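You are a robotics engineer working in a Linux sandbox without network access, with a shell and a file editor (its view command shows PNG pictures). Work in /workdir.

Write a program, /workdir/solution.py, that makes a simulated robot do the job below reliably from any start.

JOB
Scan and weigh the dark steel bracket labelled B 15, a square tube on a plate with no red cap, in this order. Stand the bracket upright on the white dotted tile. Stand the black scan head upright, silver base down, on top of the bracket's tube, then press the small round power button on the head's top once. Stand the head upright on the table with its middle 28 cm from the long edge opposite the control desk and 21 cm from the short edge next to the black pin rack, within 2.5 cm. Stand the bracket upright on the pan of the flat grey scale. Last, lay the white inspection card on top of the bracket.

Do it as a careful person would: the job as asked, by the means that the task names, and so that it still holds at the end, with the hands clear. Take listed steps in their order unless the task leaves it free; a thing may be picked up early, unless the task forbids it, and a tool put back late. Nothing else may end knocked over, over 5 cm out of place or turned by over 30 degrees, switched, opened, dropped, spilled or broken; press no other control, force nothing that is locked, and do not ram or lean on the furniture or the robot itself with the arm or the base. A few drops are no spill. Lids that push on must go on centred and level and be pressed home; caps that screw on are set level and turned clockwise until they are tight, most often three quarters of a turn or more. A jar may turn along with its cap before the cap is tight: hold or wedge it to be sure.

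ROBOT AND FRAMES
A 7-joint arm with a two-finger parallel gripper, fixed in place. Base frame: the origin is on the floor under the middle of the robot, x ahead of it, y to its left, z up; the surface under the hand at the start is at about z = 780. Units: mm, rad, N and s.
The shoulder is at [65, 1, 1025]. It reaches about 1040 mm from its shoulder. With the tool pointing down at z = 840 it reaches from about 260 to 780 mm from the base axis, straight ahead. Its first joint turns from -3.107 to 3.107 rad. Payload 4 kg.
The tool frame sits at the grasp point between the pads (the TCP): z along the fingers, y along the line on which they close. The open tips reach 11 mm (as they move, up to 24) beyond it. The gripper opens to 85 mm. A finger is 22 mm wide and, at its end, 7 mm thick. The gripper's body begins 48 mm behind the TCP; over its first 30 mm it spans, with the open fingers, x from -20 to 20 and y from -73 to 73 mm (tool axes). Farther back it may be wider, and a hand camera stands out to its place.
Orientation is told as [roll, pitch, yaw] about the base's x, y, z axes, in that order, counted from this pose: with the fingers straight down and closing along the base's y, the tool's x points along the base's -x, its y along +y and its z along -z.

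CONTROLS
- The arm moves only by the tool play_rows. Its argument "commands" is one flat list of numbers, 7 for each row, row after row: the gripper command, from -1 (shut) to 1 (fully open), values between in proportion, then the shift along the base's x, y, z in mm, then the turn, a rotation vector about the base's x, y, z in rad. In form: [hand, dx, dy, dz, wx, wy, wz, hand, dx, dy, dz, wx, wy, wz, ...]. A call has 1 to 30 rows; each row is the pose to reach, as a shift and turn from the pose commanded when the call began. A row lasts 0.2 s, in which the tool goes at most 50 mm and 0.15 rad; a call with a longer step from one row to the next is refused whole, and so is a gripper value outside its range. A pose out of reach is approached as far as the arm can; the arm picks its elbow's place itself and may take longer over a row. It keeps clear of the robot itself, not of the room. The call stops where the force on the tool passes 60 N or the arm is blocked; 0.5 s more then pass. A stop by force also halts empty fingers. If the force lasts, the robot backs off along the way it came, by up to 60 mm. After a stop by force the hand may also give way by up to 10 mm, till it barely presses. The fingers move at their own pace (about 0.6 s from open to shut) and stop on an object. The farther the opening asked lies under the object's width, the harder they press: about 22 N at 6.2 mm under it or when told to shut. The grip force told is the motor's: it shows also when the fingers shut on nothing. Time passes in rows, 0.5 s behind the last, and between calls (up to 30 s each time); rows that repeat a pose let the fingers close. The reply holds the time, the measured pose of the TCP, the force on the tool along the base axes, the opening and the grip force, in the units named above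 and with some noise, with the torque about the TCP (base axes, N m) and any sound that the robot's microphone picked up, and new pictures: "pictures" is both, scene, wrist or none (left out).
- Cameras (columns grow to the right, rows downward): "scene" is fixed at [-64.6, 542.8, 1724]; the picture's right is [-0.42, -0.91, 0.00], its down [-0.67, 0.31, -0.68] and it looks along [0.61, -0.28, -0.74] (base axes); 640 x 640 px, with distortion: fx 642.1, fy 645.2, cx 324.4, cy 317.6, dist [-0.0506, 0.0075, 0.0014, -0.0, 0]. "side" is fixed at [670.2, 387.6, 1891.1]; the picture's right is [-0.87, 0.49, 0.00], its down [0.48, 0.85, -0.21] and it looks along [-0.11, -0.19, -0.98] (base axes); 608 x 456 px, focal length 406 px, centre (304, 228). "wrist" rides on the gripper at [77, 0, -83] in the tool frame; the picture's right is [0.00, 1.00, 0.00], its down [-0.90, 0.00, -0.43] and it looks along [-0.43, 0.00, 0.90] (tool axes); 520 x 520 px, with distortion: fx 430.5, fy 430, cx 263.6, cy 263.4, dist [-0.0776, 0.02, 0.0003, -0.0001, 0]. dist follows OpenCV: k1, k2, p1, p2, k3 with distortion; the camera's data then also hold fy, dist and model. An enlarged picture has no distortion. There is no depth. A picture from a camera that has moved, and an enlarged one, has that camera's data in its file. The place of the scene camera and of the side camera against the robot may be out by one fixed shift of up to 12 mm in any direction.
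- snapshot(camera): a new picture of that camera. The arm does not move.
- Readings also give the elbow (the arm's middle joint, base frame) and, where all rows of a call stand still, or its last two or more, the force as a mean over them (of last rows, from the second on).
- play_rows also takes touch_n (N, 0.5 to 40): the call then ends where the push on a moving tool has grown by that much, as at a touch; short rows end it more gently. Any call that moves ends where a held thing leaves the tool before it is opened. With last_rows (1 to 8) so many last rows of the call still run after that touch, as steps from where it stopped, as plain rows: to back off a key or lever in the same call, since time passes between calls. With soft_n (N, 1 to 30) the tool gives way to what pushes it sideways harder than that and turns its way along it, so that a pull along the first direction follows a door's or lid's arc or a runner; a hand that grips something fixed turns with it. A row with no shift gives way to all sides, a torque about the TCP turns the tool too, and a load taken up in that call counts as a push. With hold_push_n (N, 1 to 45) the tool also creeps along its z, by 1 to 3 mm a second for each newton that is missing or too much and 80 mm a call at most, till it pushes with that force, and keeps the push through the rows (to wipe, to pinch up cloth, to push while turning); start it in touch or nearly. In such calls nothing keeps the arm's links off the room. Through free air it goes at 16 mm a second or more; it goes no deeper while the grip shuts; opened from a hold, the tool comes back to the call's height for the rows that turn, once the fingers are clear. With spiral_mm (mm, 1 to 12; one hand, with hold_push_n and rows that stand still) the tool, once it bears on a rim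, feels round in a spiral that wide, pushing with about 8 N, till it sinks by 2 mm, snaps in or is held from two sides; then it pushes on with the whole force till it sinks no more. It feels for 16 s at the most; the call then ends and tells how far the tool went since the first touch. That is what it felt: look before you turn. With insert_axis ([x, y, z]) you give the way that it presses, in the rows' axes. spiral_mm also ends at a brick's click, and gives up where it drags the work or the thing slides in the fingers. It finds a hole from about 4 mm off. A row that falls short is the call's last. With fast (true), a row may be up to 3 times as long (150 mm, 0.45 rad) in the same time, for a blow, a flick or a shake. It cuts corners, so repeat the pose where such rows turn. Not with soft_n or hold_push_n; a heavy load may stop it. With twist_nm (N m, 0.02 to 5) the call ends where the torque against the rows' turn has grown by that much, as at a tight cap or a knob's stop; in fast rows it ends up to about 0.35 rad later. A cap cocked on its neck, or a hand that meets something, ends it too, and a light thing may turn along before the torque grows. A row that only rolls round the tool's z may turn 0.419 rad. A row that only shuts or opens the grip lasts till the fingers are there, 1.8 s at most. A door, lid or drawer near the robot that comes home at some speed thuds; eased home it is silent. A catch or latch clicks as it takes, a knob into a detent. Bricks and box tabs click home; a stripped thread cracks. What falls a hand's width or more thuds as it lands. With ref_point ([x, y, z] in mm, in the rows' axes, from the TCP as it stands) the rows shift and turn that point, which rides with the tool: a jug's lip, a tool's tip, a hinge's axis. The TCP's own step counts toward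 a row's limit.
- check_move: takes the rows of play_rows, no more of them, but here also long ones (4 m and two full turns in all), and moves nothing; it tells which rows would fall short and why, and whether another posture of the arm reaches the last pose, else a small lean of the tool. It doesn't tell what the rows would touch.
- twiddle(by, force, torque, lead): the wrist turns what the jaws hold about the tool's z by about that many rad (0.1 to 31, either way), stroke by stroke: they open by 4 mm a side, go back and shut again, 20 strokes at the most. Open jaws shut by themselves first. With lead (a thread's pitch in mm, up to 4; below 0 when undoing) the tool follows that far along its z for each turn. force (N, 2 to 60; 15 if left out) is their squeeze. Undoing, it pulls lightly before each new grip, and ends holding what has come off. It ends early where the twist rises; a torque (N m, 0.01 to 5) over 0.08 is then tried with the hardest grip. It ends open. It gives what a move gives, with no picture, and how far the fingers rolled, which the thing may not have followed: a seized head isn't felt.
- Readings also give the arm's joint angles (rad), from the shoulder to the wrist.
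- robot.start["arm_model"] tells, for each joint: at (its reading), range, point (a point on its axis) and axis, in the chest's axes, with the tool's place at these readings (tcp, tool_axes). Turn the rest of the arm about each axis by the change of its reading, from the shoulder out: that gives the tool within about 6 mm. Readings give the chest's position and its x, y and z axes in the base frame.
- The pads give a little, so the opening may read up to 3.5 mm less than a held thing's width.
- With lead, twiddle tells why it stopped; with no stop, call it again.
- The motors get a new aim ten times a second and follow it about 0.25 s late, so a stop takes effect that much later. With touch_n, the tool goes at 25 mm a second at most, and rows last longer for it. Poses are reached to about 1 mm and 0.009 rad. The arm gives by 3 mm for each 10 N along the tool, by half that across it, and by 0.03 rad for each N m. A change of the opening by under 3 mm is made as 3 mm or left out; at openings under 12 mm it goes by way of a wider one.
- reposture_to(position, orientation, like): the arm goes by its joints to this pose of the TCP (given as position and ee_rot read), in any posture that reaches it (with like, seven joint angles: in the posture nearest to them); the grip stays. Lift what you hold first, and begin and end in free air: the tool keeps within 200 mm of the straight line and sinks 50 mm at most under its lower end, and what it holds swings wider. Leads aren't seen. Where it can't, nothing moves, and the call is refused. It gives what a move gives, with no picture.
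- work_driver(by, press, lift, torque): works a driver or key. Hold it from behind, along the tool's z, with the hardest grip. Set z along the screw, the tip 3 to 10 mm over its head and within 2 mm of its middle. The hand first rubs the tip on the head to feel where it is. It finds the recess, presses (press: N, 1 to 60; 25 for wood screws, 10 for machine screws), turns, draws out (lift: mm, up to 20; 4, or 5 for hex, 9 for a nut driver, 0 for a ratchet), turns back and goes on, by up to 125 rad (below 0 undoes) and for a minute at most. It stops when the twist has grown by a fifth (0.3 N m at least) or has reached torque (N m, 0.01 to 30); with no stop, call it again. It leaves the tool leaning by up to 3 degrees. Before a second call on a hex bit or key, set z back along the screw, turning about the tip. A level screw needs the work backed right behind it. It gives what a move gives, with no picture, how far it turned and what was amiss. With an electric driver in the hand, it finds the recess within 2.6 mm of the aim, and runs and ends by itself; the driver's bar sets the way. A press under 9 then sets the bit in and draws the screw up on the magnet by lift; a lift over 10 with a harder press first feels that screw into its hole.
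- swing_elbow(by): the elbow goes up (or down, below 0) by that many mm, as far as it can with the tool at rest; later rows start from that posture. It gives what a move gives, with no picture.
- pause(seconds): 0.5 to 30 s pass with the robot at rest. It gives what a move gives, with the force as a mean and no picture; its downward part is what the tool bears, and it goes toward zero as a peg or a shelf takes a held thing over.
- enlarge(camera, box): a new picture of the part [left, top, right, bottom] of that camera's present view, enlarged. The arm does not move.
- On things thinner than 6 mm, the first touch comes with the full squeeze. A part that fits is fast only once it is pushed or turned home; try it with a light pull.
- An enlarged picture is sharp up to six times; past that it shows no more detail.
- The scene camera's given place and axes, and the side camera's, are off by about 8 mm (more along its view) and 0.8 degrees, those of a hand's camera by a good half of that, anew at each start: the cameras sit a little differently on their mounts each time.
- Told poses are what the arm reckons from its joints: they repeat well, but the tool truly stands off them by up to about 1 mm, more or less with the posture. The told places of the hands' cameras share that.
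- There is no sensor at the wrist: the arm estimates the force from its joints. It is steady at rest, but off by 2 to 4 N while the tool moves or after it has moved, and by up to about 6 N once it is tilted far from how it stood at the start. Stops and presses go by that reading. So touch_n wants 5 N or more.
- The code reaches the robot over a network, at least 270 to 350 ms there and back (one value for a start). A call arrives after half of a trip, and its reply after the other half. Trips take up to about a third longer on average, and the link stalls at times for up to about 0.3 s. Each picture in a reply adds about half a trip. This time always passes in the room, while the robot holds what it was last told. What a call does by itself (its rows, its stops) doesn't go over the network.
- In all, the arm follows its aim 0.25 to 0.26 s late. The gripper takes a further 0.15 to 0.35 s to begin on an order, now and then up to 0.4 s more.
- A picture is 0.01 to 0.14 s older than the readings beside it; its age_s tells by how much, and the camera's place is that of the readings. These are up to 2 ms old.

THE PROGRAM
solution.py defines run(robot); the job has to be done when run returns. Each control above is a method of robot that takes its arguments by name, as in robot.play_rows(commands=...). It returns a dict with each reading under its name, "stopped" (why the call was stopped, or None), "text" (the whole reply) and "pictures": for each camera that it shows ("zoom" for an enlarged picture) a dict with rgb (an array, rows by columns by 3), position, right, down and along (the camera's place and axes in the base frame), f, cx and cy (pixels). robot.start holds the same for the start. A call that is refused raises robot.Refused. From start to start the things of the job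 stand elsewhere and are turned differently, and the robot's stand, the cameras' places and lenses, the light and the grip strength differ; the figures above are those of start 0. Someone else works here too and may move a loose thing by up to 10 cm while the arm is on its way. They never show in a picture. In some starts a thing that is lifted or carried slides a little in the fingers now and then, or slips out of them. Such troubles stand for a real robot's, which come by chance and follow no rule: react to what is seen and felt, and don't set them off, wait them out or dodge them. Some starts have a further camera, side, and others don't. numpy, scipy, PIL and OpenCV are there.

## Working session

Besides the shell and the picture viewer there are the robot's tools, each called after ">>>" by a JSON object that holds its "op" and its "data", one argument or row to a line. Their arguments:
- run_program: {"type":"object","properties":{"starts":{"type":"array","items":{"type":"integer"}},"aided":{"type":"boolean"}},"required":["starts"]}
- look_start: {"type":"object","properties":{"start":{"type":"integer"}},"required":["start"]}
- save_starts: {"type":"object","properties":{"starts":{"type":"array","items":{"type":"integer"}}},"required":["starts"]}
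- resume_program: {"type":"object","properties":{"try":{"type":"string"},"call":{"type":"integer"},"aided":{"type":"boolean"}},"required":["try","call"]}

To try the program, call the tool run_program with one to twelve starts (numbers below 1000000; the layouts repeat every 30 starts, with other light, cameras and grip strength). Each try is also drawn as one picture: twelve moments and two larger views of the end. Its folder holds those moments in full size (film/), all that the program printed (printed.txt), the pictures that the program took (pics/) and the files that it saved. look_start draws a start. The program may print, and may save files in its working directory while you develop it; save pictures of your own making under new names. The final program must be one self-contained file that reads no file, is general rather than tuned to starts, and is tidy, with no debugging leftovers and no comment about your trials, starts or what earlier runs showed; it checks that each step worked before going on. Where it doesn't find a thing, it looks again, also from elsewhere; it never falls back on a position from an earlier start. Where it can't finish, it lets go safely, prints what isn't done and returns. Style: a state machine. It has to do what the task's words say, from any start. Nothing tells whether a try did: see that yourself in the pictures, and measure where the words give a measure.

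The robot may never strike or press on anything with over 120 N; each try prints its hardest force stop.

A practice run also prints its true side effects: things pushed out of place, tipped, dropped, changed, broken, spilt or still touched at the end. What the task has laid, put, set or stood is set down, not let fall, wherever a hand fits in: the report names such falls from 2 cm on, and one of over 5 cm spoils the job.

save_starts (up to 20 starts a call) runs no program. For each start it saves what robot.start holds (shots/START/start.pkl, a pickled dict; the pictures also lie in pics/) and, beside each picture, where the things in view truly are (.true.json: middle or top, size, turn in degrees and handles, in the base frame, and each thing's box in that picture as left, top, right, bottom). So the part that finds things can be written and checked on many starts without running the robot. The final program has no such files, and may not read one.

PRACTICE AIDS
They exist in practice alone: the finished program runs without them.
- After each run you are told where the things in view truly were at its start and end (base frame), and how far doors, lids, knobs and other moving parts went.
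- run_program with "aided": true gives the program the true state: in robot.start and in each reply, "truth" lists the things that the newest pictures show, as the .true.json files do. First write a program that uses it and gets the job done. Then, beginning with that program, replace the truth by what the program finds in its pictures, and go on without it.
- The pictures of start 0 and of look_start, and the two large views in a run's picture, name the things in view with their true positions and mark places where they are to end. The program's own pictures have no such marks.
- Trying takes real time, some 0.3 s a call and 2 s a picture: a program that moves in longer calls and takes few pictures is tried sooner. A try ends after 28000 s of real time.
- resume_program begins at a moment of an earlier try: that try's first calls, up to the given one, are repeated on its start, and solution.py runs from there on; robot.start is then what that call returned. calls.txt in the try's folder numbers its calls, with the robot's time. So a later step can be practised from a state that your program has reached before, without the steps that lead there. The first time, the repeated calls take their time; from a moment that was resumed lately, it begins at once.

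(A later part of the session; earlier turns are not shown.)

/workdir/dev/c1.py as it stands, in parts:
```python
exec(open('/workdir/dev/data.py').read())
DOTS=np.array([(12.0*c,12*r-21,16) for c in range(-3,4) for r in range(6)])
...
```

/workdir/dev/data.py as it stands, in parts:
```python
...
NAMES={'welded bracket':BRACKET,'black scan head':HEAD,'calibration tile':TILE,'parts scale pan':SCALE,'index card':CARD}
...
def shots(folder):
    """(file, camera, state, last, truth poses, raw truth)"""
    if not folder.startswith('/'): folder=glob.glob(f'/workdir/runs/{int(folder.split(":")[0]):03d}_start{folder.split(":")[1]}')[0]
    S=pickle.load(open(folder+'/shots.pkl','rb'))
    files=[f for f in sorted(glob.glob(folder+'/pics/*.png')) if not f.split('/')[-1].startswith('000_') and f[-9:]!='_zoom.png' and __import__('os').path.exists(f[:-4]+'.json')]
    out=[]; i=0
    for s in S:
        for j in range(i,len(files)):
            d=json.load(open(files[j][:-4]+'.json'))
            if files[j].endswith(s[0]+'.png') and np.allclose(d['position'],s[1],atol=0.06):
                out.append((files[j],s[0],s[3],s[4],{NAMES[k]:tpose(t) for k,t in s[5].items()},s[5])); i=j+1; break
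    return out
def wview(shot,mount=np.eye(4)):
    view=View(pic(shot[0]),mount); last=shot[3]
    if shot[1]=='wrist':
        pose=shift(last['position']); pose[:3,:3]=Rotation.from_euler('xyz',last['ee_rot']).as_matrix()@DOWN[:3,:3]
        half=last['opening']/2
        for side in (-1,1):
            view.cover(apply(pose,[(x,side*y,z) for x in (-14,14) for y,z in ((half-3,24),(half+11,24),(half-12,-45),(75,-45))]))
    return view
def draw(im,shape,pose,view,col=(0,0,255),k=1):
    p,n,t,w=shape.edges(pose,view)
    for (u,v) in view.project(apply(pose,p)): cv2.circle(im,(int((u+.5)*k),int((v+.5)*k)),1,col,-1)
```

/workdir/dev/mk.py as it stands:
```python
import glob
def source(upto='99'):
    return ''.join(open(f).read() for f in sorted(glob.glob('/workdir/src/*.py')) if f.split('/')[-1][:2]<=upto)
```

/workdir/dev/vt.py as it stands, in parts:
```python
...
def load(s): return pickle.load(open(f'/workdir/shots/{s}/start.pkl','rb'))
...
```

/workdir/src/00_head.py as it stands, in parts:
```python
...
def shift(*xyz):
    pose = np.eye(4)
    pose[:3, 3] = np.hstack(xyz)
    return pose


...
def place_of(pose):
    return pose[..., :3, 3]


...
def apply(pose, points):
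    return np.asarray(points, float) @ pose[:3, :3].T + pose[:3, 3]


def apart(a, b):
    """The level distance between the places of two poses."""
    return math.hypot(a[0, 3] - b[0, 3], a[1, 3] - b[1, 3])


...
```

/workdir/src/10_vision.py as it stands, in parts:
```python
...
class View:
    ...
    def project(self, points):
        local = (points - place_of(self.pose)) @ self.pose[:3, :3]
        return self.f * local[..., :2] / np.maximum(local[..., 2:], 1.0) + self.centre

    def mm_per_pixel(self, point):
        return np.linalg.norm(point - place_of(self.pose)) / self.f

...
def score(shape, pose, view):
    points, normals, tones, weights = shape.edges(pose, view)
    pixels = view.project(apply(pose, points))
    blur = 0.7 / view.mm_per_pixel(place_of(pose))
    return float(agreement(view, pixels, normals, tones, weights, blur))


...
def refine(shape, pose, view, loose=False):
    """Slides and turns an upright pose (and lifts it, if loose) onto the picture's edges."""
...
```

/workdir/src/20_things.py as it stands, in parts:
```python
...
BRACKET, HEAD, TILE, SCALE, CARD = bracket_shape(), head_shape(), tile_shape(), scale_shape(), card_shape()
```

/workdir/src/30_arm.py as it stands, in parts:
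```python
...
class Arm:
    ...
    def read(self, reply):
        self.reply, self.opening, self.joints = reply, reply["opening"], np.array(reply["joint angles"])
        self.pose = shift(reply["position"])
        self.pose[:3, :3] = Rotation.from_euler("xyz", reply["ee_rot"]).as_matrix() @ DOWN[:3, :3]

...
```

```bash
cd /workdir; python3 dev/log.py 13 | grep -v "SEE scan head 0.[123]" | cut -c1-220 | head -70
```

```text
== 013_start0
  MOUNT [ 2.4 -1.8  6.6] [-0.1 -0.5 -0.2] level 779.6442929034196 err [-0.2  0.1 -0.4] -0.5
  TABLE [ 221.  -279.   779.6] 0.0 [ 220. -280.  780.]
lamps [ 76.2 253.3] [ True]
lamps [46.9 53.7] [ True]
bracket_to_scale   SEE bracket 0.54 [641.9 375.6 797.6] 77 err [-1.1 12.6 17.6] 89.4
Could not stand the bracket on the scale: the bracket stands off its place.
bracket_to_scale   SEE bracket 0.58 [642.1 361.2 797.6] -11 err [-0.9 -1.8 17.6] 1.0
bracket_to_scale   SEE bracket 0.63 [642.2 361.5 797.6] -11 err [-0.8 -1.5 17.6] 0.6
bracket_to_scale   SEE bracket 0.49 [634.5 352.4 797.6] -102 err [ -8.5 -10.6  17.6] -90.0
bracket_to_scale   SEE bracket 0.57 [651.9 365.2 797.6] -10 err [ 7.9  0.2 17.6] -0.9
Could not stand the bracket on the scale: the bracket stands off its place.
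bracket_to_scale   SEE bracket 0.56 [638.9 378.1 797.6] 78 err [-5.1 13.1 17.6] 87.3
bracket_to_scale   SEE bracket 0.52 [645.9 363.2 797.6] -10 err [ 1.9 -1.8 17.6] -1.0
bracket_to_scale   SEE bracket 0.59 [639.  377.8 797.6] 80 err [-5.  12.8 17.6] 88.6
bracket_to_scale   SEE bracket 0.57 [644.2 363.3 797.6] -9 err [ 0.2 -1.7 17.6] 0.2
Could not stand the bracket on the scale: the bracket is not where it was seen.
bracket_to_scale   SEE bracket 0.49 [634.2 364.5 797.6] -9 err [-9.8 -0.5 17.6] 0.3
bracket_to_scale   SEE bracket 0.49 [636.7 354.4 797.6] -100 err [ -7.3 -10.6  17.6] -90.6
bracket_to_scale   SEE bracket 0.49 [649.  364.9 797.6] -6 err [ 5.  -1.1 17.6] 2.8
Could not stand the bracket on the scale: the bracket stands off its place.
bracket_to_scale   SEE bracket 0.46 [642.7 378.8 797.6] 80 err [-1.3 12.8 17.6] 88.9
bracket_to_scale   SEE bracket 0.61 [643.3 364.5 797.6] -8 err [-0.7 -1.5 17.6] 0.5
bracket_to_scale   SEE bracket 0.51 [644.1 368.  797.6] -9 err [ 0.1  2.  17.6] 0.1
bracket_to_scale   SEE bracket 0.52 [642.7 369.1 797.6] -9 err [-1.3  3.1 17.6] -0.2
bracket_to_scale   SEE bracket 0.48 [640.9 378.4 797.6] 81 err [-2.1 11.4 17.6] 88.0
Could not stand the bracket on the scale: the bracket stands off its place.
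bracket_to_scale   SEE bracket 0.64 [642.5 364.6 797.6] -7 err [-0.5 -2.4 17.6] 0.1
bracket_to_scale   SEE bracket 0.52 [643.  368.2 797.6] -7 err [-0.   1.2 17.6] -0.3
bracket_to_scale   SEE bracket 0.51 [638.6 380.  797.6] 82 err [-4.4 13.  17.6] 89.2
bracket_to_scale   SEE bracket 0.49 [647.6 372.8 797.6] 82 err [-2.4 11.8 17.6] 87.4
Could not stand the bracket on the scale: the bracket stands off its place.
Not done: stand the bracket on the scale; slide the card over the table's edge; lay the card on the bracket
== 013_start1
  MOUNT [-0.1 -0.3  5.9] [-0.4  0.3  0.2] level 780.794023237144 err [-0.4  0.5  0.8] -0.5
  TABLE [ 221.  -479.   780.8] 0.0 [ 220. -480.  780.]
bracket_to_tile   SEE bracket 0.50 [357.1  59.5 780.8] -48 err [13.1 -1.5  0.8] 95.3
head_to_bracket    . 60 158s play 21  p[718.4, 47.6, 925.8] F[-1.8, -1.9, -9.9] op 74.0 35.5 ['stops so far: 1', 'stopped in row 14: the arm was blocked; the commanded pose is now the ']  [bracket (570.0, 49.0, 831.0, -1
Could not stand the scan head on the bracket: a move was cut short (stopped in row 14: the arm was blocked; the commanded pose is now the measured one).
head_to_bracket   SEE scan head 0.51 [791.5 -93.  780.8] -98 err [-3.5 -9.   0.8] 0.4
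head_to_bracket    . 80 217s play 20  p[692.4, -19.6, 924.9] F[0.6, -2.8, -16.5] op 74.0 35.6 ['stops so far: 2', 'stopped in row 12: the arm was blocked; the commanded pose is now the ']  [scan head (687.0, -19.0, 881.0
Could not stand the scan head on the bracket: a move was cut short (stopped in row 12: the arm was blocked; the commanded pose is now the measured one).
lamps [ 67.4 219. ] [ True]
lamps [43.1 50.5] [ True]
card_to_bracket   SEE card 0.47 [694.7 308.6 868.8] 179 err [-11.3  61.6   0.8] 5.5
card_to_bracket   SEE card 0.46 [654.9 303.9 798.8] 90 err [-51.1  56.9 -69.2] -84.4
card_to_bracket   SEE card 0.44 [676.8 334.4 780.8] -0 err [-29.2  87.4 -87.2] 5.7
The job is done.
== 013_start27
  MOUNT [-2.4  0.6 12.3] [0.1 0.  0.2] level 780.1587779558695 err [0.8 1.  0.2] -0.6
  TABLE [ 272.  -329.   780.2] 0.0 [ 270. -330.  780.]
Could not stand the bracket on the tile: the bracket is not between the fingers.
bracket_to_tile   SEE bracket 0.42 [537.8 189.1 796.2] 27 err [-5.2 -0.9  0.2] 1.0
head_to_bracket   SEE bracket 0.49 [544.1 187.5 796.2] 28 err [ 1.1 -2.5  0.2] 2.5
Could not stand the scan head on the bracket: the scan head is nowhere to be seen.
Could not stand the scan head on the bracket: the scan head is nowhere to be seen.
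head_to_bracket   SEE scan head 0.40 [ 679.2 -302.4  780.2] 88 err [ 122.2 -676.4    7.2] 14.4
Could not stand the scan head on the bracket: the scan head is nowhere to be seen.
head_to_bracket   SEE scan head 0.40 [ 680.1 -301.9  780.2] 87 err [ 123.1 -675.9    7.2] 13.2
Could not stand the scan head on the bracket: the scan head is nowhere to be seen.
Could not stand the scan head on the bracket: the scan head is nowhere to be seen.
head_to_bracket   SEE scan head 0.40 [ 679.9 -302.1  780.2] 88 err [ 122.9 -676.1    7.2] 13.5
head_to_bracket   SEE scan head 0.40 [ 679.2 -302.   780.2] 89 err [ 122.2 -676.     7.2] 14.6
Could not stand the scan head on the bracket: the scan head is nowhere to be seen.
Not done: stand the scan head on the bracket; press the power button; stand the scan head on its spot on the table; stand the bracket on the scale; slide the card over the table's edge; lay the card o
```

View /workdir/runs/013_start0/film.png

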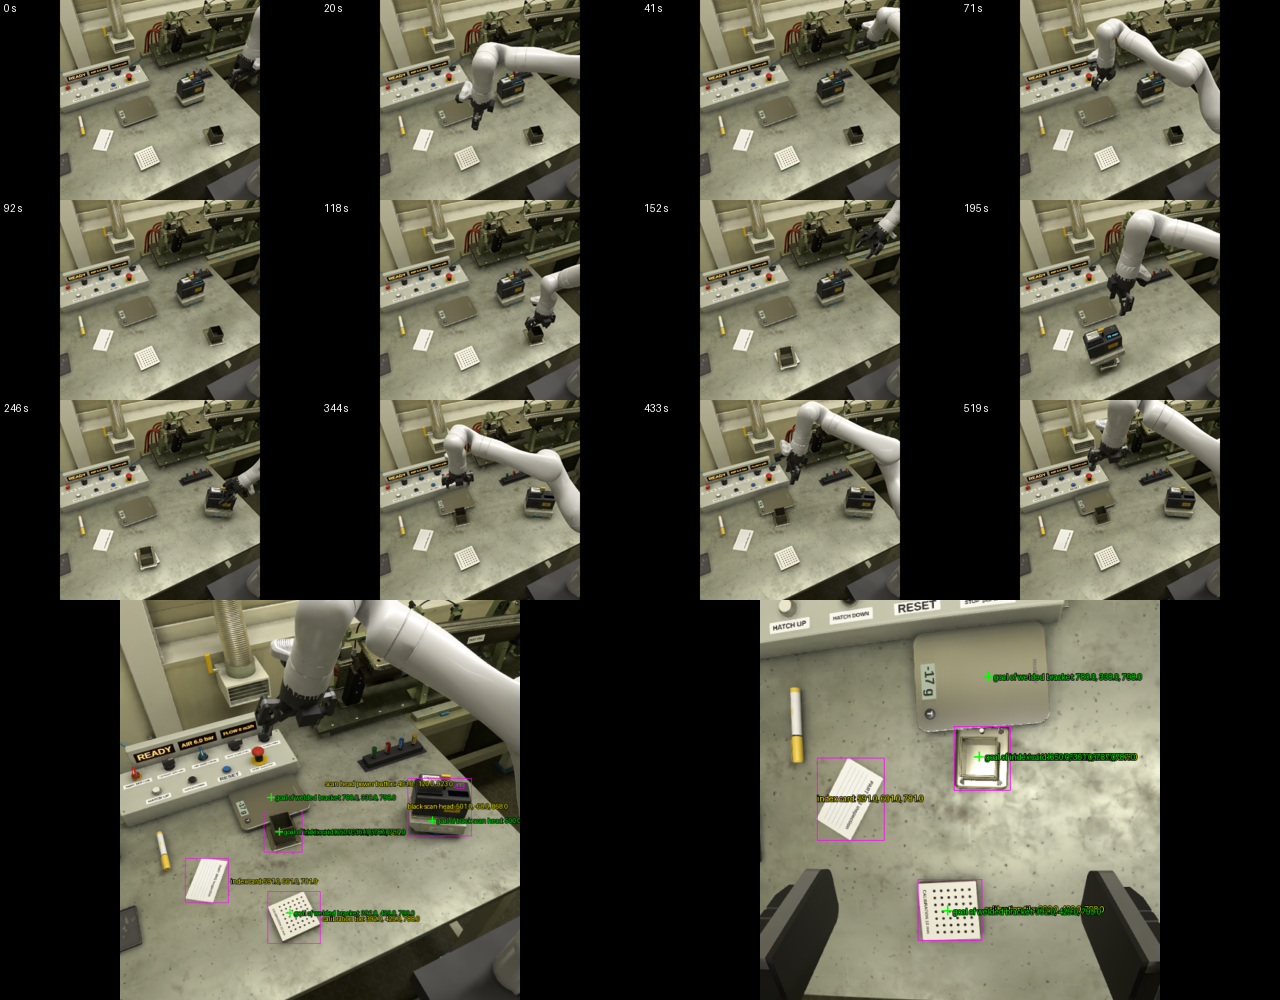

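```bash
cd /workdir; python3 dev/log.py 13:0 'bracket_to_scale' 2>/dev/null | head -26 | cut -c1-200; python3 dev/log.py 13:27 'bracket_to_tile|head_to_b' 2>/dev/null | head -62 | cut -c1-200
```

```text
== 013_start0
STATE bracket_to_scale cpu 22
 PLAN 0.0 [0.53] None cpu 0.1
 105 260s play 26 p[627.1, 287.6, 1045.7] F[-1.4, -0.5, -1.0] op 85.3 0.0
 106 262s play 5 p[650.1, 343.1, 1041.9] F[-0.2, -0.6, -1.9] op 85.3 0.1
 SEE scale 0.69 [700.6 373.4 779.6] -180 err [ 0.6 -0.6 -0.4] 0.2
 PLAN 0.4 [(0.4, 55.5, 0), 0.0, 0] None cpu 1.7
 108 268s play 15 p[319.2, 442.8, 1095.3] F[0.7, -0.3, -1.5] op 85.3 0.0
 SEE bracket 0.82 [392.2 429.3 795.6] -12 err [ 1.2 -0.7 -0.4] 0.0
 110 272s play 9 p[353.0, 438.0, 959.2] F[0.6, 1.4, -0.6] op 85.3 0.0
 SEE bracket 0.53 [392.3 431.7 795.6] -16 err [ 1.3 1.7 -0.4] -4.1
 112 275s play 8 p[371.2, 432.8, 891.1] F[-0.3, 0.2, 0.1] op 85.3 0.1
 113 278s play 13 {'touch_n': 10} p[384.0, 430.7, 844.1] F[0.2, 0.4, -1.1] op 85.3 0.1
 115 281s play 4 p[383.7, 430.9, 844.6] F[-1.1, -0.2, 1.2] op 55.9 21.2
 116 283s play 7 p[383.8, 431.5, 861.0] F[1.4, 0.4, -7.4] op 55.9 21.6  [bracket (391.0, 430.0, 848.0, -11.0, 0)]
 117 287s play 19 p[689.3, 357.8, 865.7] F[-8.4, 1.1, -2.4] op 55.9 20.4  [bracket (668.0, 362.0, 844.0, -12.0, 39)] [scale (772.0, 340.0, 798.0, 176.0, 0)]
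 119 290s play 15 {'touch_n': 8} p[691.2, 357.1, 865.4] F[-4.8, 0.9, -4.8] op 55.9 21.2 ['touch
 120 292s play 4 p[691.6, 357.1, 865.0] F[1.3, 0.0, -0.9] op 85.3 0.1  [bracket (643.0, 363.0, 815.0, -12.0, 0)]
 121 294s play 8 p[678.2, 360.3, 899.1] F[1.1, -0.9, -2.1] op 85.3 0.1
 122 297s play 10 p[628.5, 363.1, 1055.9] F[-1.0, 1.8, -3.2] op 85.3 0.0
 SEE bracket 0.54 [641.9 375.6 797.6] 77 err [-1.1 12.6 17.6] 89.4
Could not stand the bracket on the scale: the bracket stands off its place.
 124 299s play 4 p[628.6, 363.2, 1055.6] F[-0.9, 1.8, -3.2] op 85.3 0.1
 125 304s play 17 p[544.5, 350.7, 1236.9] F[0.9, 1.3, -1.5] op 85.3 0.0
STATE bracket_to_scale cpu 25
 PLAN 0.4 [(0.4, 55.5, 0), 0.0, 0] None cpu 1.8
== 013_start27
STATE bracket_to_tile cpu 13
 PLAN 0.2 [1.17] None cpu 0.1
 34 88s play 21 p[558.5, 225.6, 1045.0] F[0.3, 0.1, 2.2] op 85.1 0.0
 SEE tile 0.85 [543.7 190.1 780.2] -178 err [0.7 1.1 0.2] -0.5
 PLAN 0.0 [(0.0, 55.5, 0), 0.0, 0] None cpu 0.6
 36 93s play 16 p[603.3, -127.6, 1088.3] F[-0.6, 2.1, 1.3] op 85.1 0.0
 SEE bracket 0.76 [ 611. -123.7 780.2] 25 err [1. 1.3 0.2] -0.3
 38 97s play 9 p[602.7, -126.7, 947.9] F[0.5, 0.0, 1.6] op 85.1 0.1
 SEE bracket 0.72 [ 611.3 -124.4 780.2] 24 err [1.3 0.6 0.2] -0.9
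 40 100s play 8 p[603.2, -128.5, 878.0] F[0.5, 1.9, -0.5] op 85.1 0.1  [bracket (682.0, -81.0, 815.0, 26.0, 0)]
 41 104s play 13 {'touch_n': 10} p[602.9, -127.5, 829.0] F[-2.1, 0.9, 2.1] op 85.1 0.0
 43 107s play 4 p[603.0, -127.9, 828.6] F[-2.1, 0.9, 0.5] op 0.0 29.7
Could not stand the bracket on the tile: the bracket is not between the fingers.
 44 109s play 4 p[603.0, -127.9, 828.6] F[-2.1, 0.9, 0.5] op 85.1 0.0
 45 113s play 17 p[603.0, -126.7, 1028.7] F[1.5, 1.4, -0.2] op 85.1 0.1
STATE bracket_to_tile cpu 14
 PLAN 0.2 [1.17] None cpu 0.0
 46 117s play 16 p[558.6, 226.8, 1044.9] F[0.0, 0.8, 1.1] op 85.1 0.1
 SEE tile 0.84 [543.7 189.9 780.2] -179 err [0.7 0.9 0.2] -0.6
 PLAN 0.0 [(0.0, 55.5, 0), 0.0, 0] None cpu 0.5
 48 123s play 16 p[603.1, -129.1, 1088.0] F[0.4, 0.6, 0.5] op 85.1 0.0
 SEE bracket 0.61 [686. -81.4 780.2] 26 err [ 4. -0.4 0.2] -0.4
 PLAN 0.4 [(0.0, 59.5, 0), 0.0, 0] None cpu 0.6
 50 129s play 20 p[659.5, -82.2, 1087.8] F[1.2, 1.7, 0.3] op 85.1 0.1
 SEE bracket 0.62 [682.2 -80.7 780.2] 25 err [0.2 0.3 0.2] -1.1
 52 132s play 9 p[674.4, -85.8, 948.1] F[-0.5, 1.1, 0.7] op 85.1 0.1
 SEE bracket 0.69 [682.7 -80.7 780.2] 26 err [0.7 0.3 0.2] 0.1
 54 136s play 8 p[675.4, -85.6, 878.3] F[0.4, 0.7, 0.8] op 85.1 0.1
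 55 139s play 13 {'touch_n': 10} p[675.5, -85.6, 828.5] F[1.0, 1.3, -0.3] op 85.1 0.1
 57 142s play 4 p[675.7, -84.6, 828.9] F[-2.3, 0.7, 2.6] op 60.5 37.9
 58 144s play 7 p[675.3, -85.2, 845.3] F[0.1, 0.5, -5.3] op 60.5 38.2  [bracket (682.0, -82.0, 831.0, 26.0, 0)]
 59 149s play 19 p[535.5, 185.4, 864.2] F[1.7, 0.5, -2.5] op 60.5 37.9  [bracket (542.0, 189.0, 850.0, 26.0, 0)]
 61 153s play 15 {'touch_n': 8} p[536.1, 186.3, 845.0] F[-0.6, -0.3, -1.4] op 60.5 38.0 ['touch
 62 155s play 4 p[536.1, 186.3, 845.0] F[-0.4, -0.2, 0.4] op 85.1 0.2
 63 157s play 9 p[535.7, 185.6, 898.7] F[1.6, 0.5, -1.1] op 85.1 0.0
 64 160s play 10 p[535.6, 186.3, 1064.6] F[0.2, 0.5, -1.2] op 85.1 0.0
 SEE bracket 0.42 [537.8 189.1 796.2] 27 err [-5.2 -0.9 0.2] 1.0
STATE head_to_bracket cpu 17
 PLAN 0.4 [1.57] None cpu 0.0
 66 167s play 26 p[542.5, 223.1, 1084.2] F[0.5, 0.1, 1.2] op 85.1 0.1
 67 169s play 6 p[543.5, 229.1, 1087.9] F[0.2, 1.9, 0.1] op 85.1 0.0
 SEE bracket 0.49 [544.1 187.5 796.2] 28 err [ 1.1 -2.5 0.2] 2.5
 PLAN 7.0 [(6.0, 74.0, 12), 0.0, 250] [-0.4 0.8 -0.  0.7 -0.7 1.5 -1.3] cpu 3.5
 69 181s repo 0 p[725.6, -94.4, 1106.1] F[2.6, -1.3, 0.2] op 85.1 0.1
 SEE scan head 0.81 [818.  43.4 780.2] -91 err [0. 1.4 0.2] -0.6
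 71 185s play 9 p[782.4, -21.3, 1000.0] F[0.8, 0.0, 1.2] op 85.1 0.1
 SEE scan head 0.50 [817.5 42.6 780.2] -90 err [-0.5 0.6 0.2] -0.5
 73 188s play 8 p[807.4, 14.3, 946.9] F[-0.2, -0.7, 1.1] op 85.1 0.1
 74 192s play 13 {'touch_n': 10} p[818.7, 42.8, 905.7] F[-1.0, 0.1, 0.3] op 85.1 0.1
 76 195s play 4 p[818.4, 41.0, 907.4] F[2.7, -2.6, 1.2] op 80.7 37.8
 77 197s play 7 p[815.9, 44.9, 912.7] F[-2.3, -2.3, -6.3] op 78.3 37.7  [scan head (817.0, 45.0, 871.0, -94.0, 3)]
 78 204s play 26 p[526.0, 46.0, 1020.1] F[0.3, 2.3, -17.7] op 73.9 36.5  [scan head (527.0, 61.0, 974.0, -90.0, 14)]
 79 207s play 9 p[539.0, 193.0, 1019.9] F[0.0, -1.0, -16.3] op 73.9 36.5  [scan head (540.0, 207.0, 974.0, -90.0, 14)]
 81 210s play 18 {'touch_n': 8} p[537.5, 193.2, 1008.3] F[-1.0, 0.1, -9.1] op 73.9 36.4 ['touch
 82 214s play 4 p[537.4, 193.4, 1007.1] F[0.2, 1.5, 1.6] op 85.1 0.1  [scan head (557.0, 374.0, 859.0, 74.0, 93)] [pack catch lever 0.3]
 83 216s play 8 p[535.3, 162.4, 1036.9] F[0.0, -0.1, 2.2] op 85.1 0.1  [pack catch lever 0.3]
 84 219s play 10 p[534.8, 68.3, 1172.7] F[-1.0, -0.2, 0.9] op 85.1 0.0
 SEE scan head 0.23 [537.6 151.2 866.2] 89 err [ -19.4 -222.8  93.2] 15.4
 SEE scan head 0.23 [553.1 185.4 796.2] 102 err [ -3.9 -188.6  23.2] 28.0
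 SEE scan head 0.22 [539.6 258.2 780.2] 86 err [ -17.4 -115.8  7.2] 12.2
 PLAN 1.3 [-2.42] None cpu 0.1
```

```bash
cd /workdir; python3 dev/log.py 13:1 'head_to_b' q 2>/dev/null | head -62 | cut -c1-220
```

```text
== 013_start1
STATE head_to_bracket cpu 11
 PLAN 0.5 [1.69] None cpu 0.1
 49 124s play 10 p[571.8, 87.1, 1088.9] F[1.3, -1.7, 0.4] op 85.2 0.1 q 0.6 0.6 0.8 1.1 -0.2 1.6 1.7
 SEE bracket 0.64 [577.4 49.2 796.8] -146 err [-0.6 1.2 0.8] -3.4
 PLAN 7.3 [(6.0, 74.0, 12), -0.52, -70] [-0.6 0.8 -0.  0.7 -0.7 1.6 -1.1] cpu 3.4
 51 138s repo 0 p[681.1, -209.5, 1106.7] F[2.0, -3.2, 1.0] op 85.2 0.1 q -0.6 0.8 0.0 0.7 -0.7 1.6 -1.1
 SEE scan head 0.82 [787. -82.5 780.8] -91 err [-1.  0.5 0.8] -0.8
 53 142s play 9 p[746.6, -144.2, 1001.2] F[0.3, -2.0, 1.1] op 85.2 0.1 q -0.5 0.9 0.0 0.7 -0.7 1.4 -1.1
 SEE scan head 0.60 [786.3 -83.1 780.8] -91 err [-1.7 -0.1 0.8] -0.8
 55 145s play 8 p[775.6, -110.8, 947.1] F[0.6, -0.8, 3.2] op 85.2 0.0 q -0.4 1.2 0.0 0.4 -0.7 1.6 -1.3
 56 149s play 13 {'touch_n': 10} p[787.5, -83.5, 906.3] F[2.8, -1.2, 2.5] op 85.2 0.0 q -0.4 1.2 0.0 0.4 -0.7 1.5 -1.2
 58 151s play 4 p[787.1, -85.3, 908.6] F[4.8, -4.9, 3.0] op 80.4 35.1 q -0.4 1.2 0.0 0.4 -0.7 1.6 -1.3
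 59 154s play 7 p[784.5, -80.5, 914.6] F[0.0, -3.8, -7.8] op 78.0 32.8 q -0.4 1.2 0.0 0.4 -0.7 1.6 -1.3  [scan head (786.0, -79.0, 871.0, -95.0, 3)]
 60 158s play 21 p[718.4, 47.6, 925.8] F[-1.8, -1.9, -9.9] op 74.0 35.5 q -0.2 1.0 0.1 0.9 -0.7 1.4 -1.5 ['stops so far: 1', 'stopped in row 14: the arm was blocked; the commanded pose is now the '] [bracket (570.0
 61 163s play 23 p[786.8, -82.8, 925.1] F[0.9, 1.7, -5.8] op 74.0 35.3 q -0.4 1.3 0.0 0.2 -0.6 1.6 -1.3 ['stops so far: 1'] [scan head (794.0, -81.0, 875.0, -97.0, 8)]
 62 165s play 14 {'touch_n': 8} p[786.7, -83.4, 924.7] F[3.4, 0.4, -2.6] op 74.0 35.4 q -0.4 1.3 0.0 0.2 -0.6 1.6 -1.3 ['stops so far: 1', 'touch
Could not stand the scan head on the bracket: a move was cut short (stopped in row 14: the arm was blocked; the commanded pose is now the measured one).
 63 167s play 4 p[787.6, -84.0, 926.1] F[4.7, -0.9, -0.2] op 85.2 0.5 q -0.4 1.3 0.0 0.2 -0.7 1.7 -1.3 ['stops so far: 1'] [scan head (795.0, -84.0, 868.0, -98.0, 0)]
 64 172s play 17 p[709.0, -183.8, 1079.2] F[1.6, -2.7, 0.6] op 85.2 0.1 q -0.3 0.9 1.0 0.8 -1.4 1.8 -1.0 ['stops so far: 1']
STATE head_to_bracket cpu 16
 PLAN 0.9 [-2.31] None cpu 0.1
 65 176s play 13 p[550.4, 20.4, 1088.6] F[2.2, -1.0, 1.1] op 85.2 0.1 q 0.7 0.7 1.5 1.3 -0.9 1.7 -1.7 ['stops so far: 1']
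 SEE bracket 0.69 [567.5 45.6 796.8] -137 err [-2.5 -3.4 0.8] 1.7
 PLAN 8.6 [(7.5, 74.0, 15), -1.05, 250] [-0.6 0.8 -0.  0.7 -0.7 1.5 -1.2] cpu 3.6
 67 186s repo 0 p[693.2, -207.5, 1106.8] F[1.9, -1.5, 0.4] op 85.2 0.1 q -0.6 0.8 0.0 0.7 -0.7 1.6 -1.2 ['stops so far: 1']
 SEE scan head 0.51 [791.5 -93. 780.8] -98 err [-3.5 -9.  0.8] 0.4
 PLAN 4.6 [(4.5, 74.0, 9), -1.05, 0] None cpu 2.9
 69 192s play 5 p[682.8, -214.9, 1108.6] F[3.2, -1.9, 2.0] op 85.2 0.1 q -0.6 0.8 0.0 0.7 -0.7 1.6 -1.2 ['stops so far: 1']
 SEE scan head 0.80 [793.6 -83. 780.8] -98 err [-1.4 1.  0.8] -0.4
 PLAN 4.5 [(4.5, 74.0, 9), -0.52, 0] None cpu 2.6
 71 198s play 5 p[686.4, -205.8, 1107.6] F[1.3, -2.7, 1.1] op 85.2 0.0 q -0.6 0.8 0.0 0.7 -0.7 1.6 -1.2 ['stops so far: 1']
 SEE scan head 0.79 [793.4 -83. 780.8] -98 err [-1.6 1.  0.8] -0.4
 73 201s play 9 p[751.4, -142.6, 1000.5] F[0.9, -2.5, 0.3] op 85.2 0.0 q -0.5 0.9 0.0 0.7 -0.7 1.4 -1.3 ['stops so far: 1']
 SEE scan head 0.61 [793. -83.3 780.8] -98 err [-2.  0.7 0.8] -0.2
 75 205s play 8 p[781.4, -110.4, 947.2] F[-0.1, -1.6, 2.4] op 85.2 0.0 q -0.4 1.2 0.0 0.4 -0.6 1.6 -1.4 ['stops so far: 1']
 76 208s play 13 {'touch_n': 10} p[793.9, -83.9, 905.2] F[0.6, -1.8, 2.0] op 85.2 0.0 q -0.4 1.2 0.0 0.4 -0.6 1.5 -1.4 ['stops so far: 1']
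 78 211s play 4 p[793.1, -84.9, 905.9] F[4.1, -4.3, 2.7] op 79.2 34.0 q -0.4 1.2 0.0 0.4 -0.6 1.5 -1.4 ['stops so far: 1'] [scan head (793.0, -84.0, 869.0, -99.0, 0)]
 79 214s play 7 p[791.6, -80.8, 910.5] F[0.1, -2.4, -8.4] op 77.2 34.5 q -0.4 1.2 0.0 0.4 -0.6 1.5 -1.4 ['stops so far: 1'] [scan head (793.0, -80.0, 871.0, -101.0, 3)]
 80 217s play 20 p[692.4, -19.6, 924.9] F[0.6, -2.8, -16.5] op 74.0 35.6 q -0.3 0.9 0.0 1.0 -0.6 1.4 -1.5 ['stops so far: 2', 'stopped in row 12: the arm was blocked; the commanded pose is now the '] [scan head (68
 81 223s play 22 p[790.9, -81.2, 916.9] F[-2.1, -0.4, -6.2] op 74.0 34.9 q -0.4 1.2 0.0 0.4 -0.6 1.6 -1.4 ['stops so far: 2'] [scan head (795.0, -81.0, 873.0, -103.0, 6)]
 82 225s play 10 {'touch_n': 8} p[790.9, -82.1, 916.8] F[0.4, -1.3, -4.5] op 74.0 35.5 q -0.4 1.2 0.0 0.4 -0.6 1.6 -1.4 ['stops so far: 2', 'touch
Could not stand the scan head on the bracket: a move was cut short (stopped in row 12: the arm was blocked; the commanded pose is now the measured one).
 83 228s play 4 p[794.8, -81.6, 919.3] F[3.6, -0.8, 3.1] op 85.2 0.6 q -0.4 1.2 0.0 0.4 -0.6 1.5 -1.4 ['stops so far: 2'] [scan head (800.0, -86.0, 868.0, -103.0, 0)]
 84 232s play 17 p[714.4, -180.3, 1072.3] F[1.7, -1.2, 0.6] op 85.2 0.0 q -0.6 0.8 -0.0 0.7 -0.7 1.5 -1.2 ['stops so far: 2'] [scan head (798.0, -88.0, 868.0, -105.0, 0)]
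STATE head_to_bracket cpu 28
 PLAN 0.4 [-1.11] None cpu 0.1
 85 236s play 14 p[587.4, 14.2, 1089.1] F[2.6, -0.1, 2.6] op 85.2 0.0 q -0.0 0.6 0.0 0.9 -0.1 1.7 -1.1 ['stops so far: 2']
 SEE bracket 0.68 [567.6 47.4 796.8] -143 err [-1.4 -2.6 0.8] -4.0
 PLAN 6.2 [(6.0, 74.0, 12), 0.0, 250] None cpu 2.8
 87 243s play 14 p[694.4, -203.1, 1108.4] F[0.7, -1.4, 1.7] op 85.2 0.0 q -0.6 0.8 0.0 0.7 -0.7 1.5 -1.3 ['stops so far: 2']
 SEE scan head 0.76 [796.7 -87.9 780.8] -106 err [-1.3 0.1 0.8] -1.1
 89 247s play 9 p[753.8, -145.6, 1003.0] F[1.6, -2.9, 1.7] op 85.2 0.2 q -0.5 0.9 0.0 0.7 -0.7 1.4 -1.4 ['stops so far: 2']
 SEE scan head 0.67 [796.3 -87.8 780.8] -106 err [-1.7 0.2 0.8] -0.5
 91 250s play 8 p[780.0, -112.3, 946.3] F[0.9, -1.2, 1.3] op 85.2 0.1 q -0.4 1.0 0.0 0.7 -0.7 1.3 -1.3 ['stops so far: 2']
 92 254s play 13 {'touch_n': 10} p[797.6, -88.6, 907.1] F[1.5, -1.6, 1.3] op 85.2 0.2 q -0.4 1.1 0.0 0.8 -0.7 1.2 -1.3 ['stops so far: 2']
 94 257s play 4 p[797.0, -89.9, 908.7] F[3.1, -2.6, 2.2] op 80.4 34.5 q -0.4 1.1 0.0 0.7 -0.7 1.3 -1.4 ['stops so far: 2']
 95 260s play 7 p[796.8, -85.4, 918.2] F[-0.4, -1.6, -8.7] op 76.3 29.0 q -0.4 1.1 0.0 0.7 -0.7 1.3 -1.4 ['stops so far: 2'] [scan head (800.0, -85.0, 873.0, -112.0, 5)]
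 96 266s play 26 p[545.0, -64.4, 1016.0] F[1.2, -1.0, -14.4] op 74.0 29.9 q -0.5 0.5 0.0 1.5 -0.6 1.4 -1.1 ['stops so far: 2'] [scan head (547.0, -60.0, 967.0, -105.0, 2)]
 97 269s play 8 p[575.0, 57.7, 1015.9] F[0.4, -3.0, -14.9] op 74.0 30.6 q -0.3 0.5 -0.0 1.5 -0.6 1.2 -1.3 ['stops so far: 2'] [scan head (576.0, 62.0, 967.0, -105.0, 2)]
 99 272s play 16 {'touch_n': 8} p[574.9, 57.3, 1004.0] F[1.7, -1.5, -13.0] op 74.0 30.3 q -0.3 0.5 -0.0 1.5 -0.7 1.2 -1.3 ['stops so far: 2', 'touch
 100 276s play 4 p[575.2, 57.3, 1002.8] F[2.6, 0.2, 1.5] op 85.2 0.0 q -0.3 0.5 -0.0 1.5 -0.7 1.2 -1.3 ['stops so far: 2'] [scan head (576.0, 59.0, 954.0, -105.0, 0)]
```

```bash
cd /workdir; export OMP_NUM_THREADS=1 OPENBLAS_NUM_THREADS=1; cat > dev/c4.py <<'E'
exec(open('/workdir/dev/data.py').read())
ims=[]
for run in sys.argv[2:]:
    for s in shots(run):
        if s[1]!='wrist': continue
        for sh in (BRACKET,HEAD):
            if sh.name.split()[-1]==sys.argv[1] and sh in s[4] and np.linalg.norm(place_of(s[4][sh])+[0,0,sh.size[2]*0.62]-s[3]['position'])<40:
                v=wview(s); im=v.rgb[:,:,::-1].copy(); draw(im,sh,s[4][sh],v)
                t=[t for t in s[5].values() if NAMES[t['name']] is sh][0]
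                cv2.putText(im,f"{run} {s[0][-13:-10]} op{s[3]['opening']} tilt{t['tilt']} sc{score(sh,refine(sh,s[4][sh],v),v):.2f}",(3,14),0,0.5,(0,0,255),1); ims.append(im)
ims=ims[:12]
while len(ims)%4: ims.append(0*ims[0])
cv2.imwrite('v/a.png',cv2.resize(np.vstack([np.hstack(ims[i:i+4]) for i in range(0,len(ims),4)]),None,fx=0.8,fy=0.8,interpolation=cv2.INTER_AREA))
E
python3 dev/c4.py head 13:27 13:0 13:1
```

```text
(no output)
```

View /workdir/v/a.png

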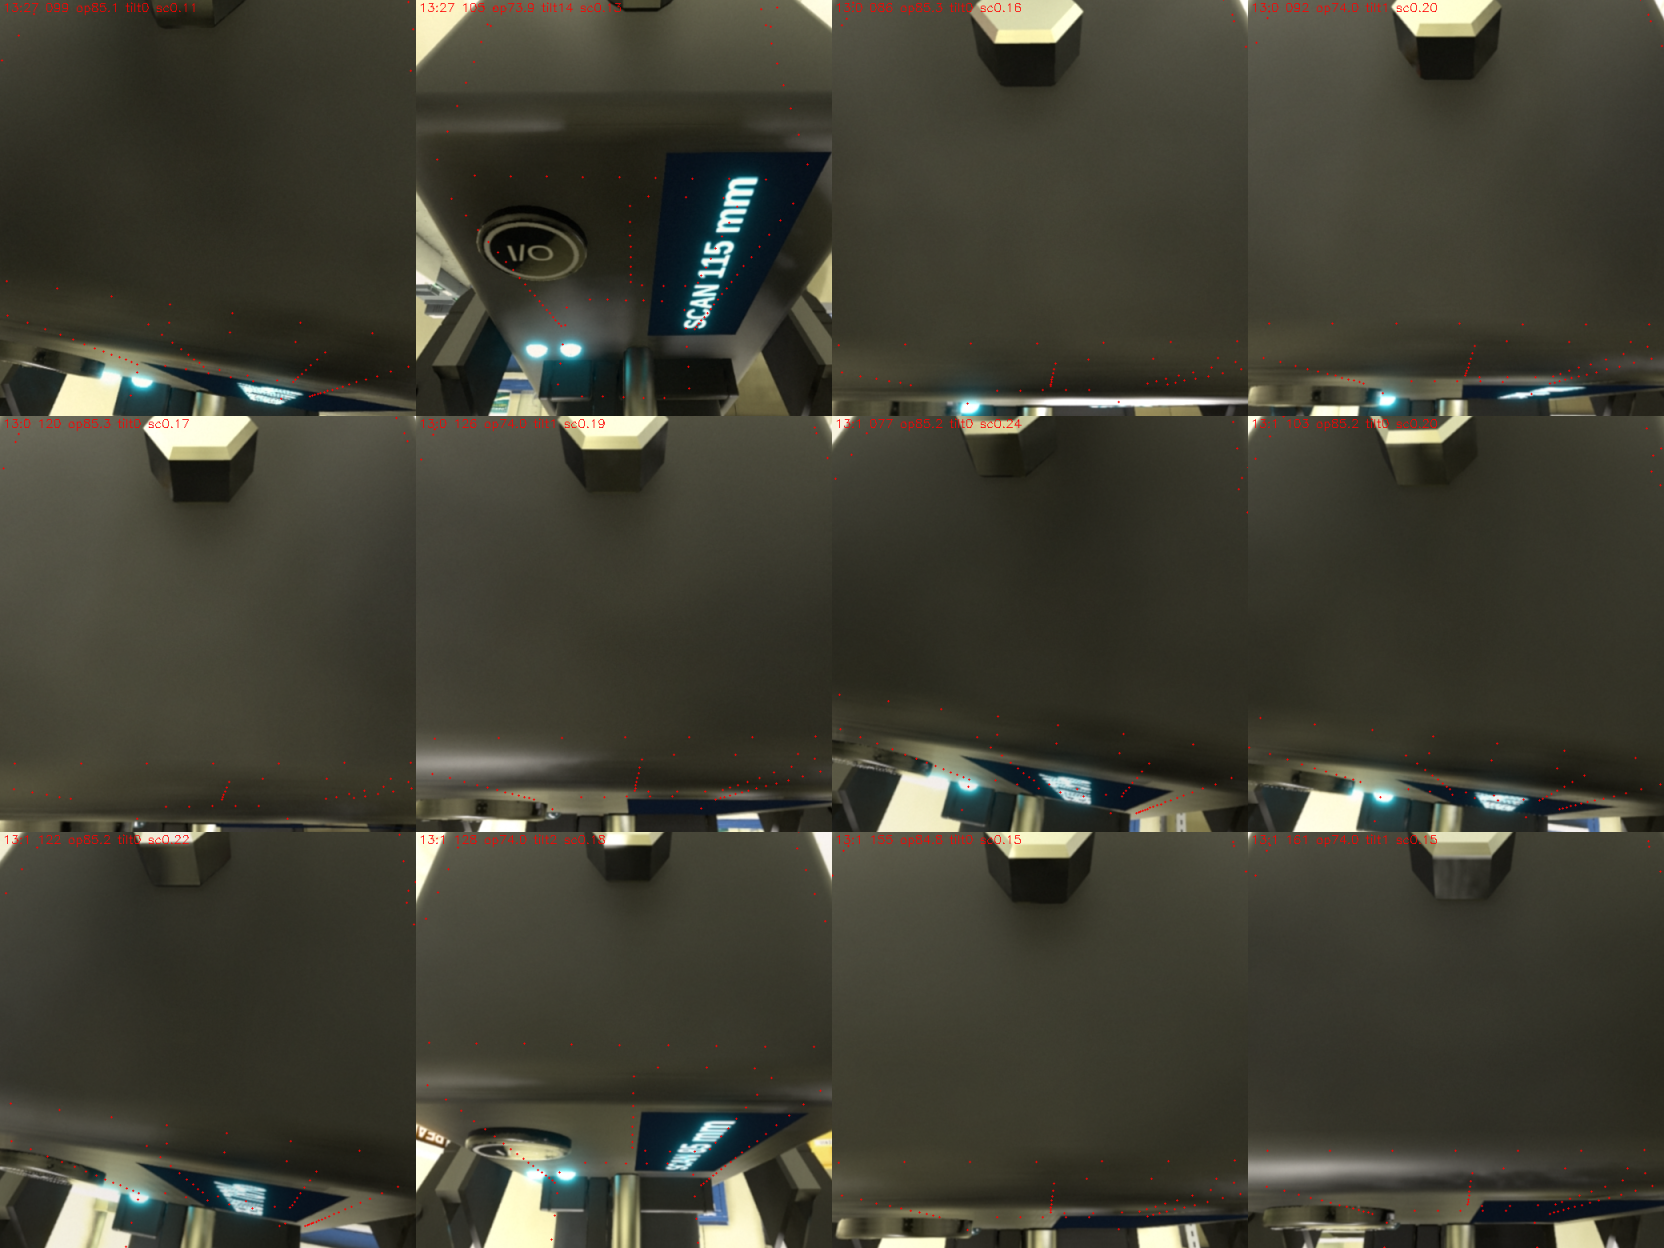

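```bash
cd /workdir; export OMP_NUM_THREADS=1 OPENBLAS_NUM_THREADS=1; cat > dev/c4.py <<'E'
exec(open('/workdir/dev/data.py').read())
ims=[]; sh=BRACKET
for run in sys.argv[1:]:
    try: mount=np.load(glob.glob(f'/workdir/runs/{int(run.split(":")[0]):03d}_start{run.split(":")[1]}/mount.npy')[0])
    except Exception: mount=np.eye(4)
    n=0
    for s in shots(run):
        if s[1]!='wrist' or sh not in s[4] or s[2] not in('bracket_to_tile','head_to_bracket','bracket_to_scale'): continue
        T=s[4][sh]; d=np.linalg.norm(place_of(T)+[0,0,48]-s[3]['position'])
        if d>280 or apart(T,shift(s[3]['position']))>100 or s[3]['opening']<80 or (HEAD in s[4] and apart(s[4][HEAD],T)<50): continue
        v=wview(s,mount); P=refine(sh,T,v); im=v.rgb[:,:,::-1].copy()
        c=v.project(apply(T,[-4,0,35])); r=int(85/v.mm_per_pixel(place_of(T)+[0,0,35]))
        M=np.array([[1,0,r-c[0]],[0,1,r-c[1]]])*(160/r); im=cv2.warpAffine(im,M,(320,320),flags=cv2.INTER_CUBIC)
        cv2.putText(im,f"{run} {s[0][-13:-10]} d{d:.0f} sc{score(sh,P,v):.2f}",(3,14),0,0.5,(0,0,255),1); ims.append(im); n+=1
        if n>=8: break
while len(ims)%6: ims.append(0*ims[0])
cv2.imwrite('v/a.png',np.vstack([np.hstack(ims[i:i+6]) for i in range(0,len(ims),6)]))
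E
python3 dev/c4.py 13:27 13:0 13:1
```

```text
(no output)
```

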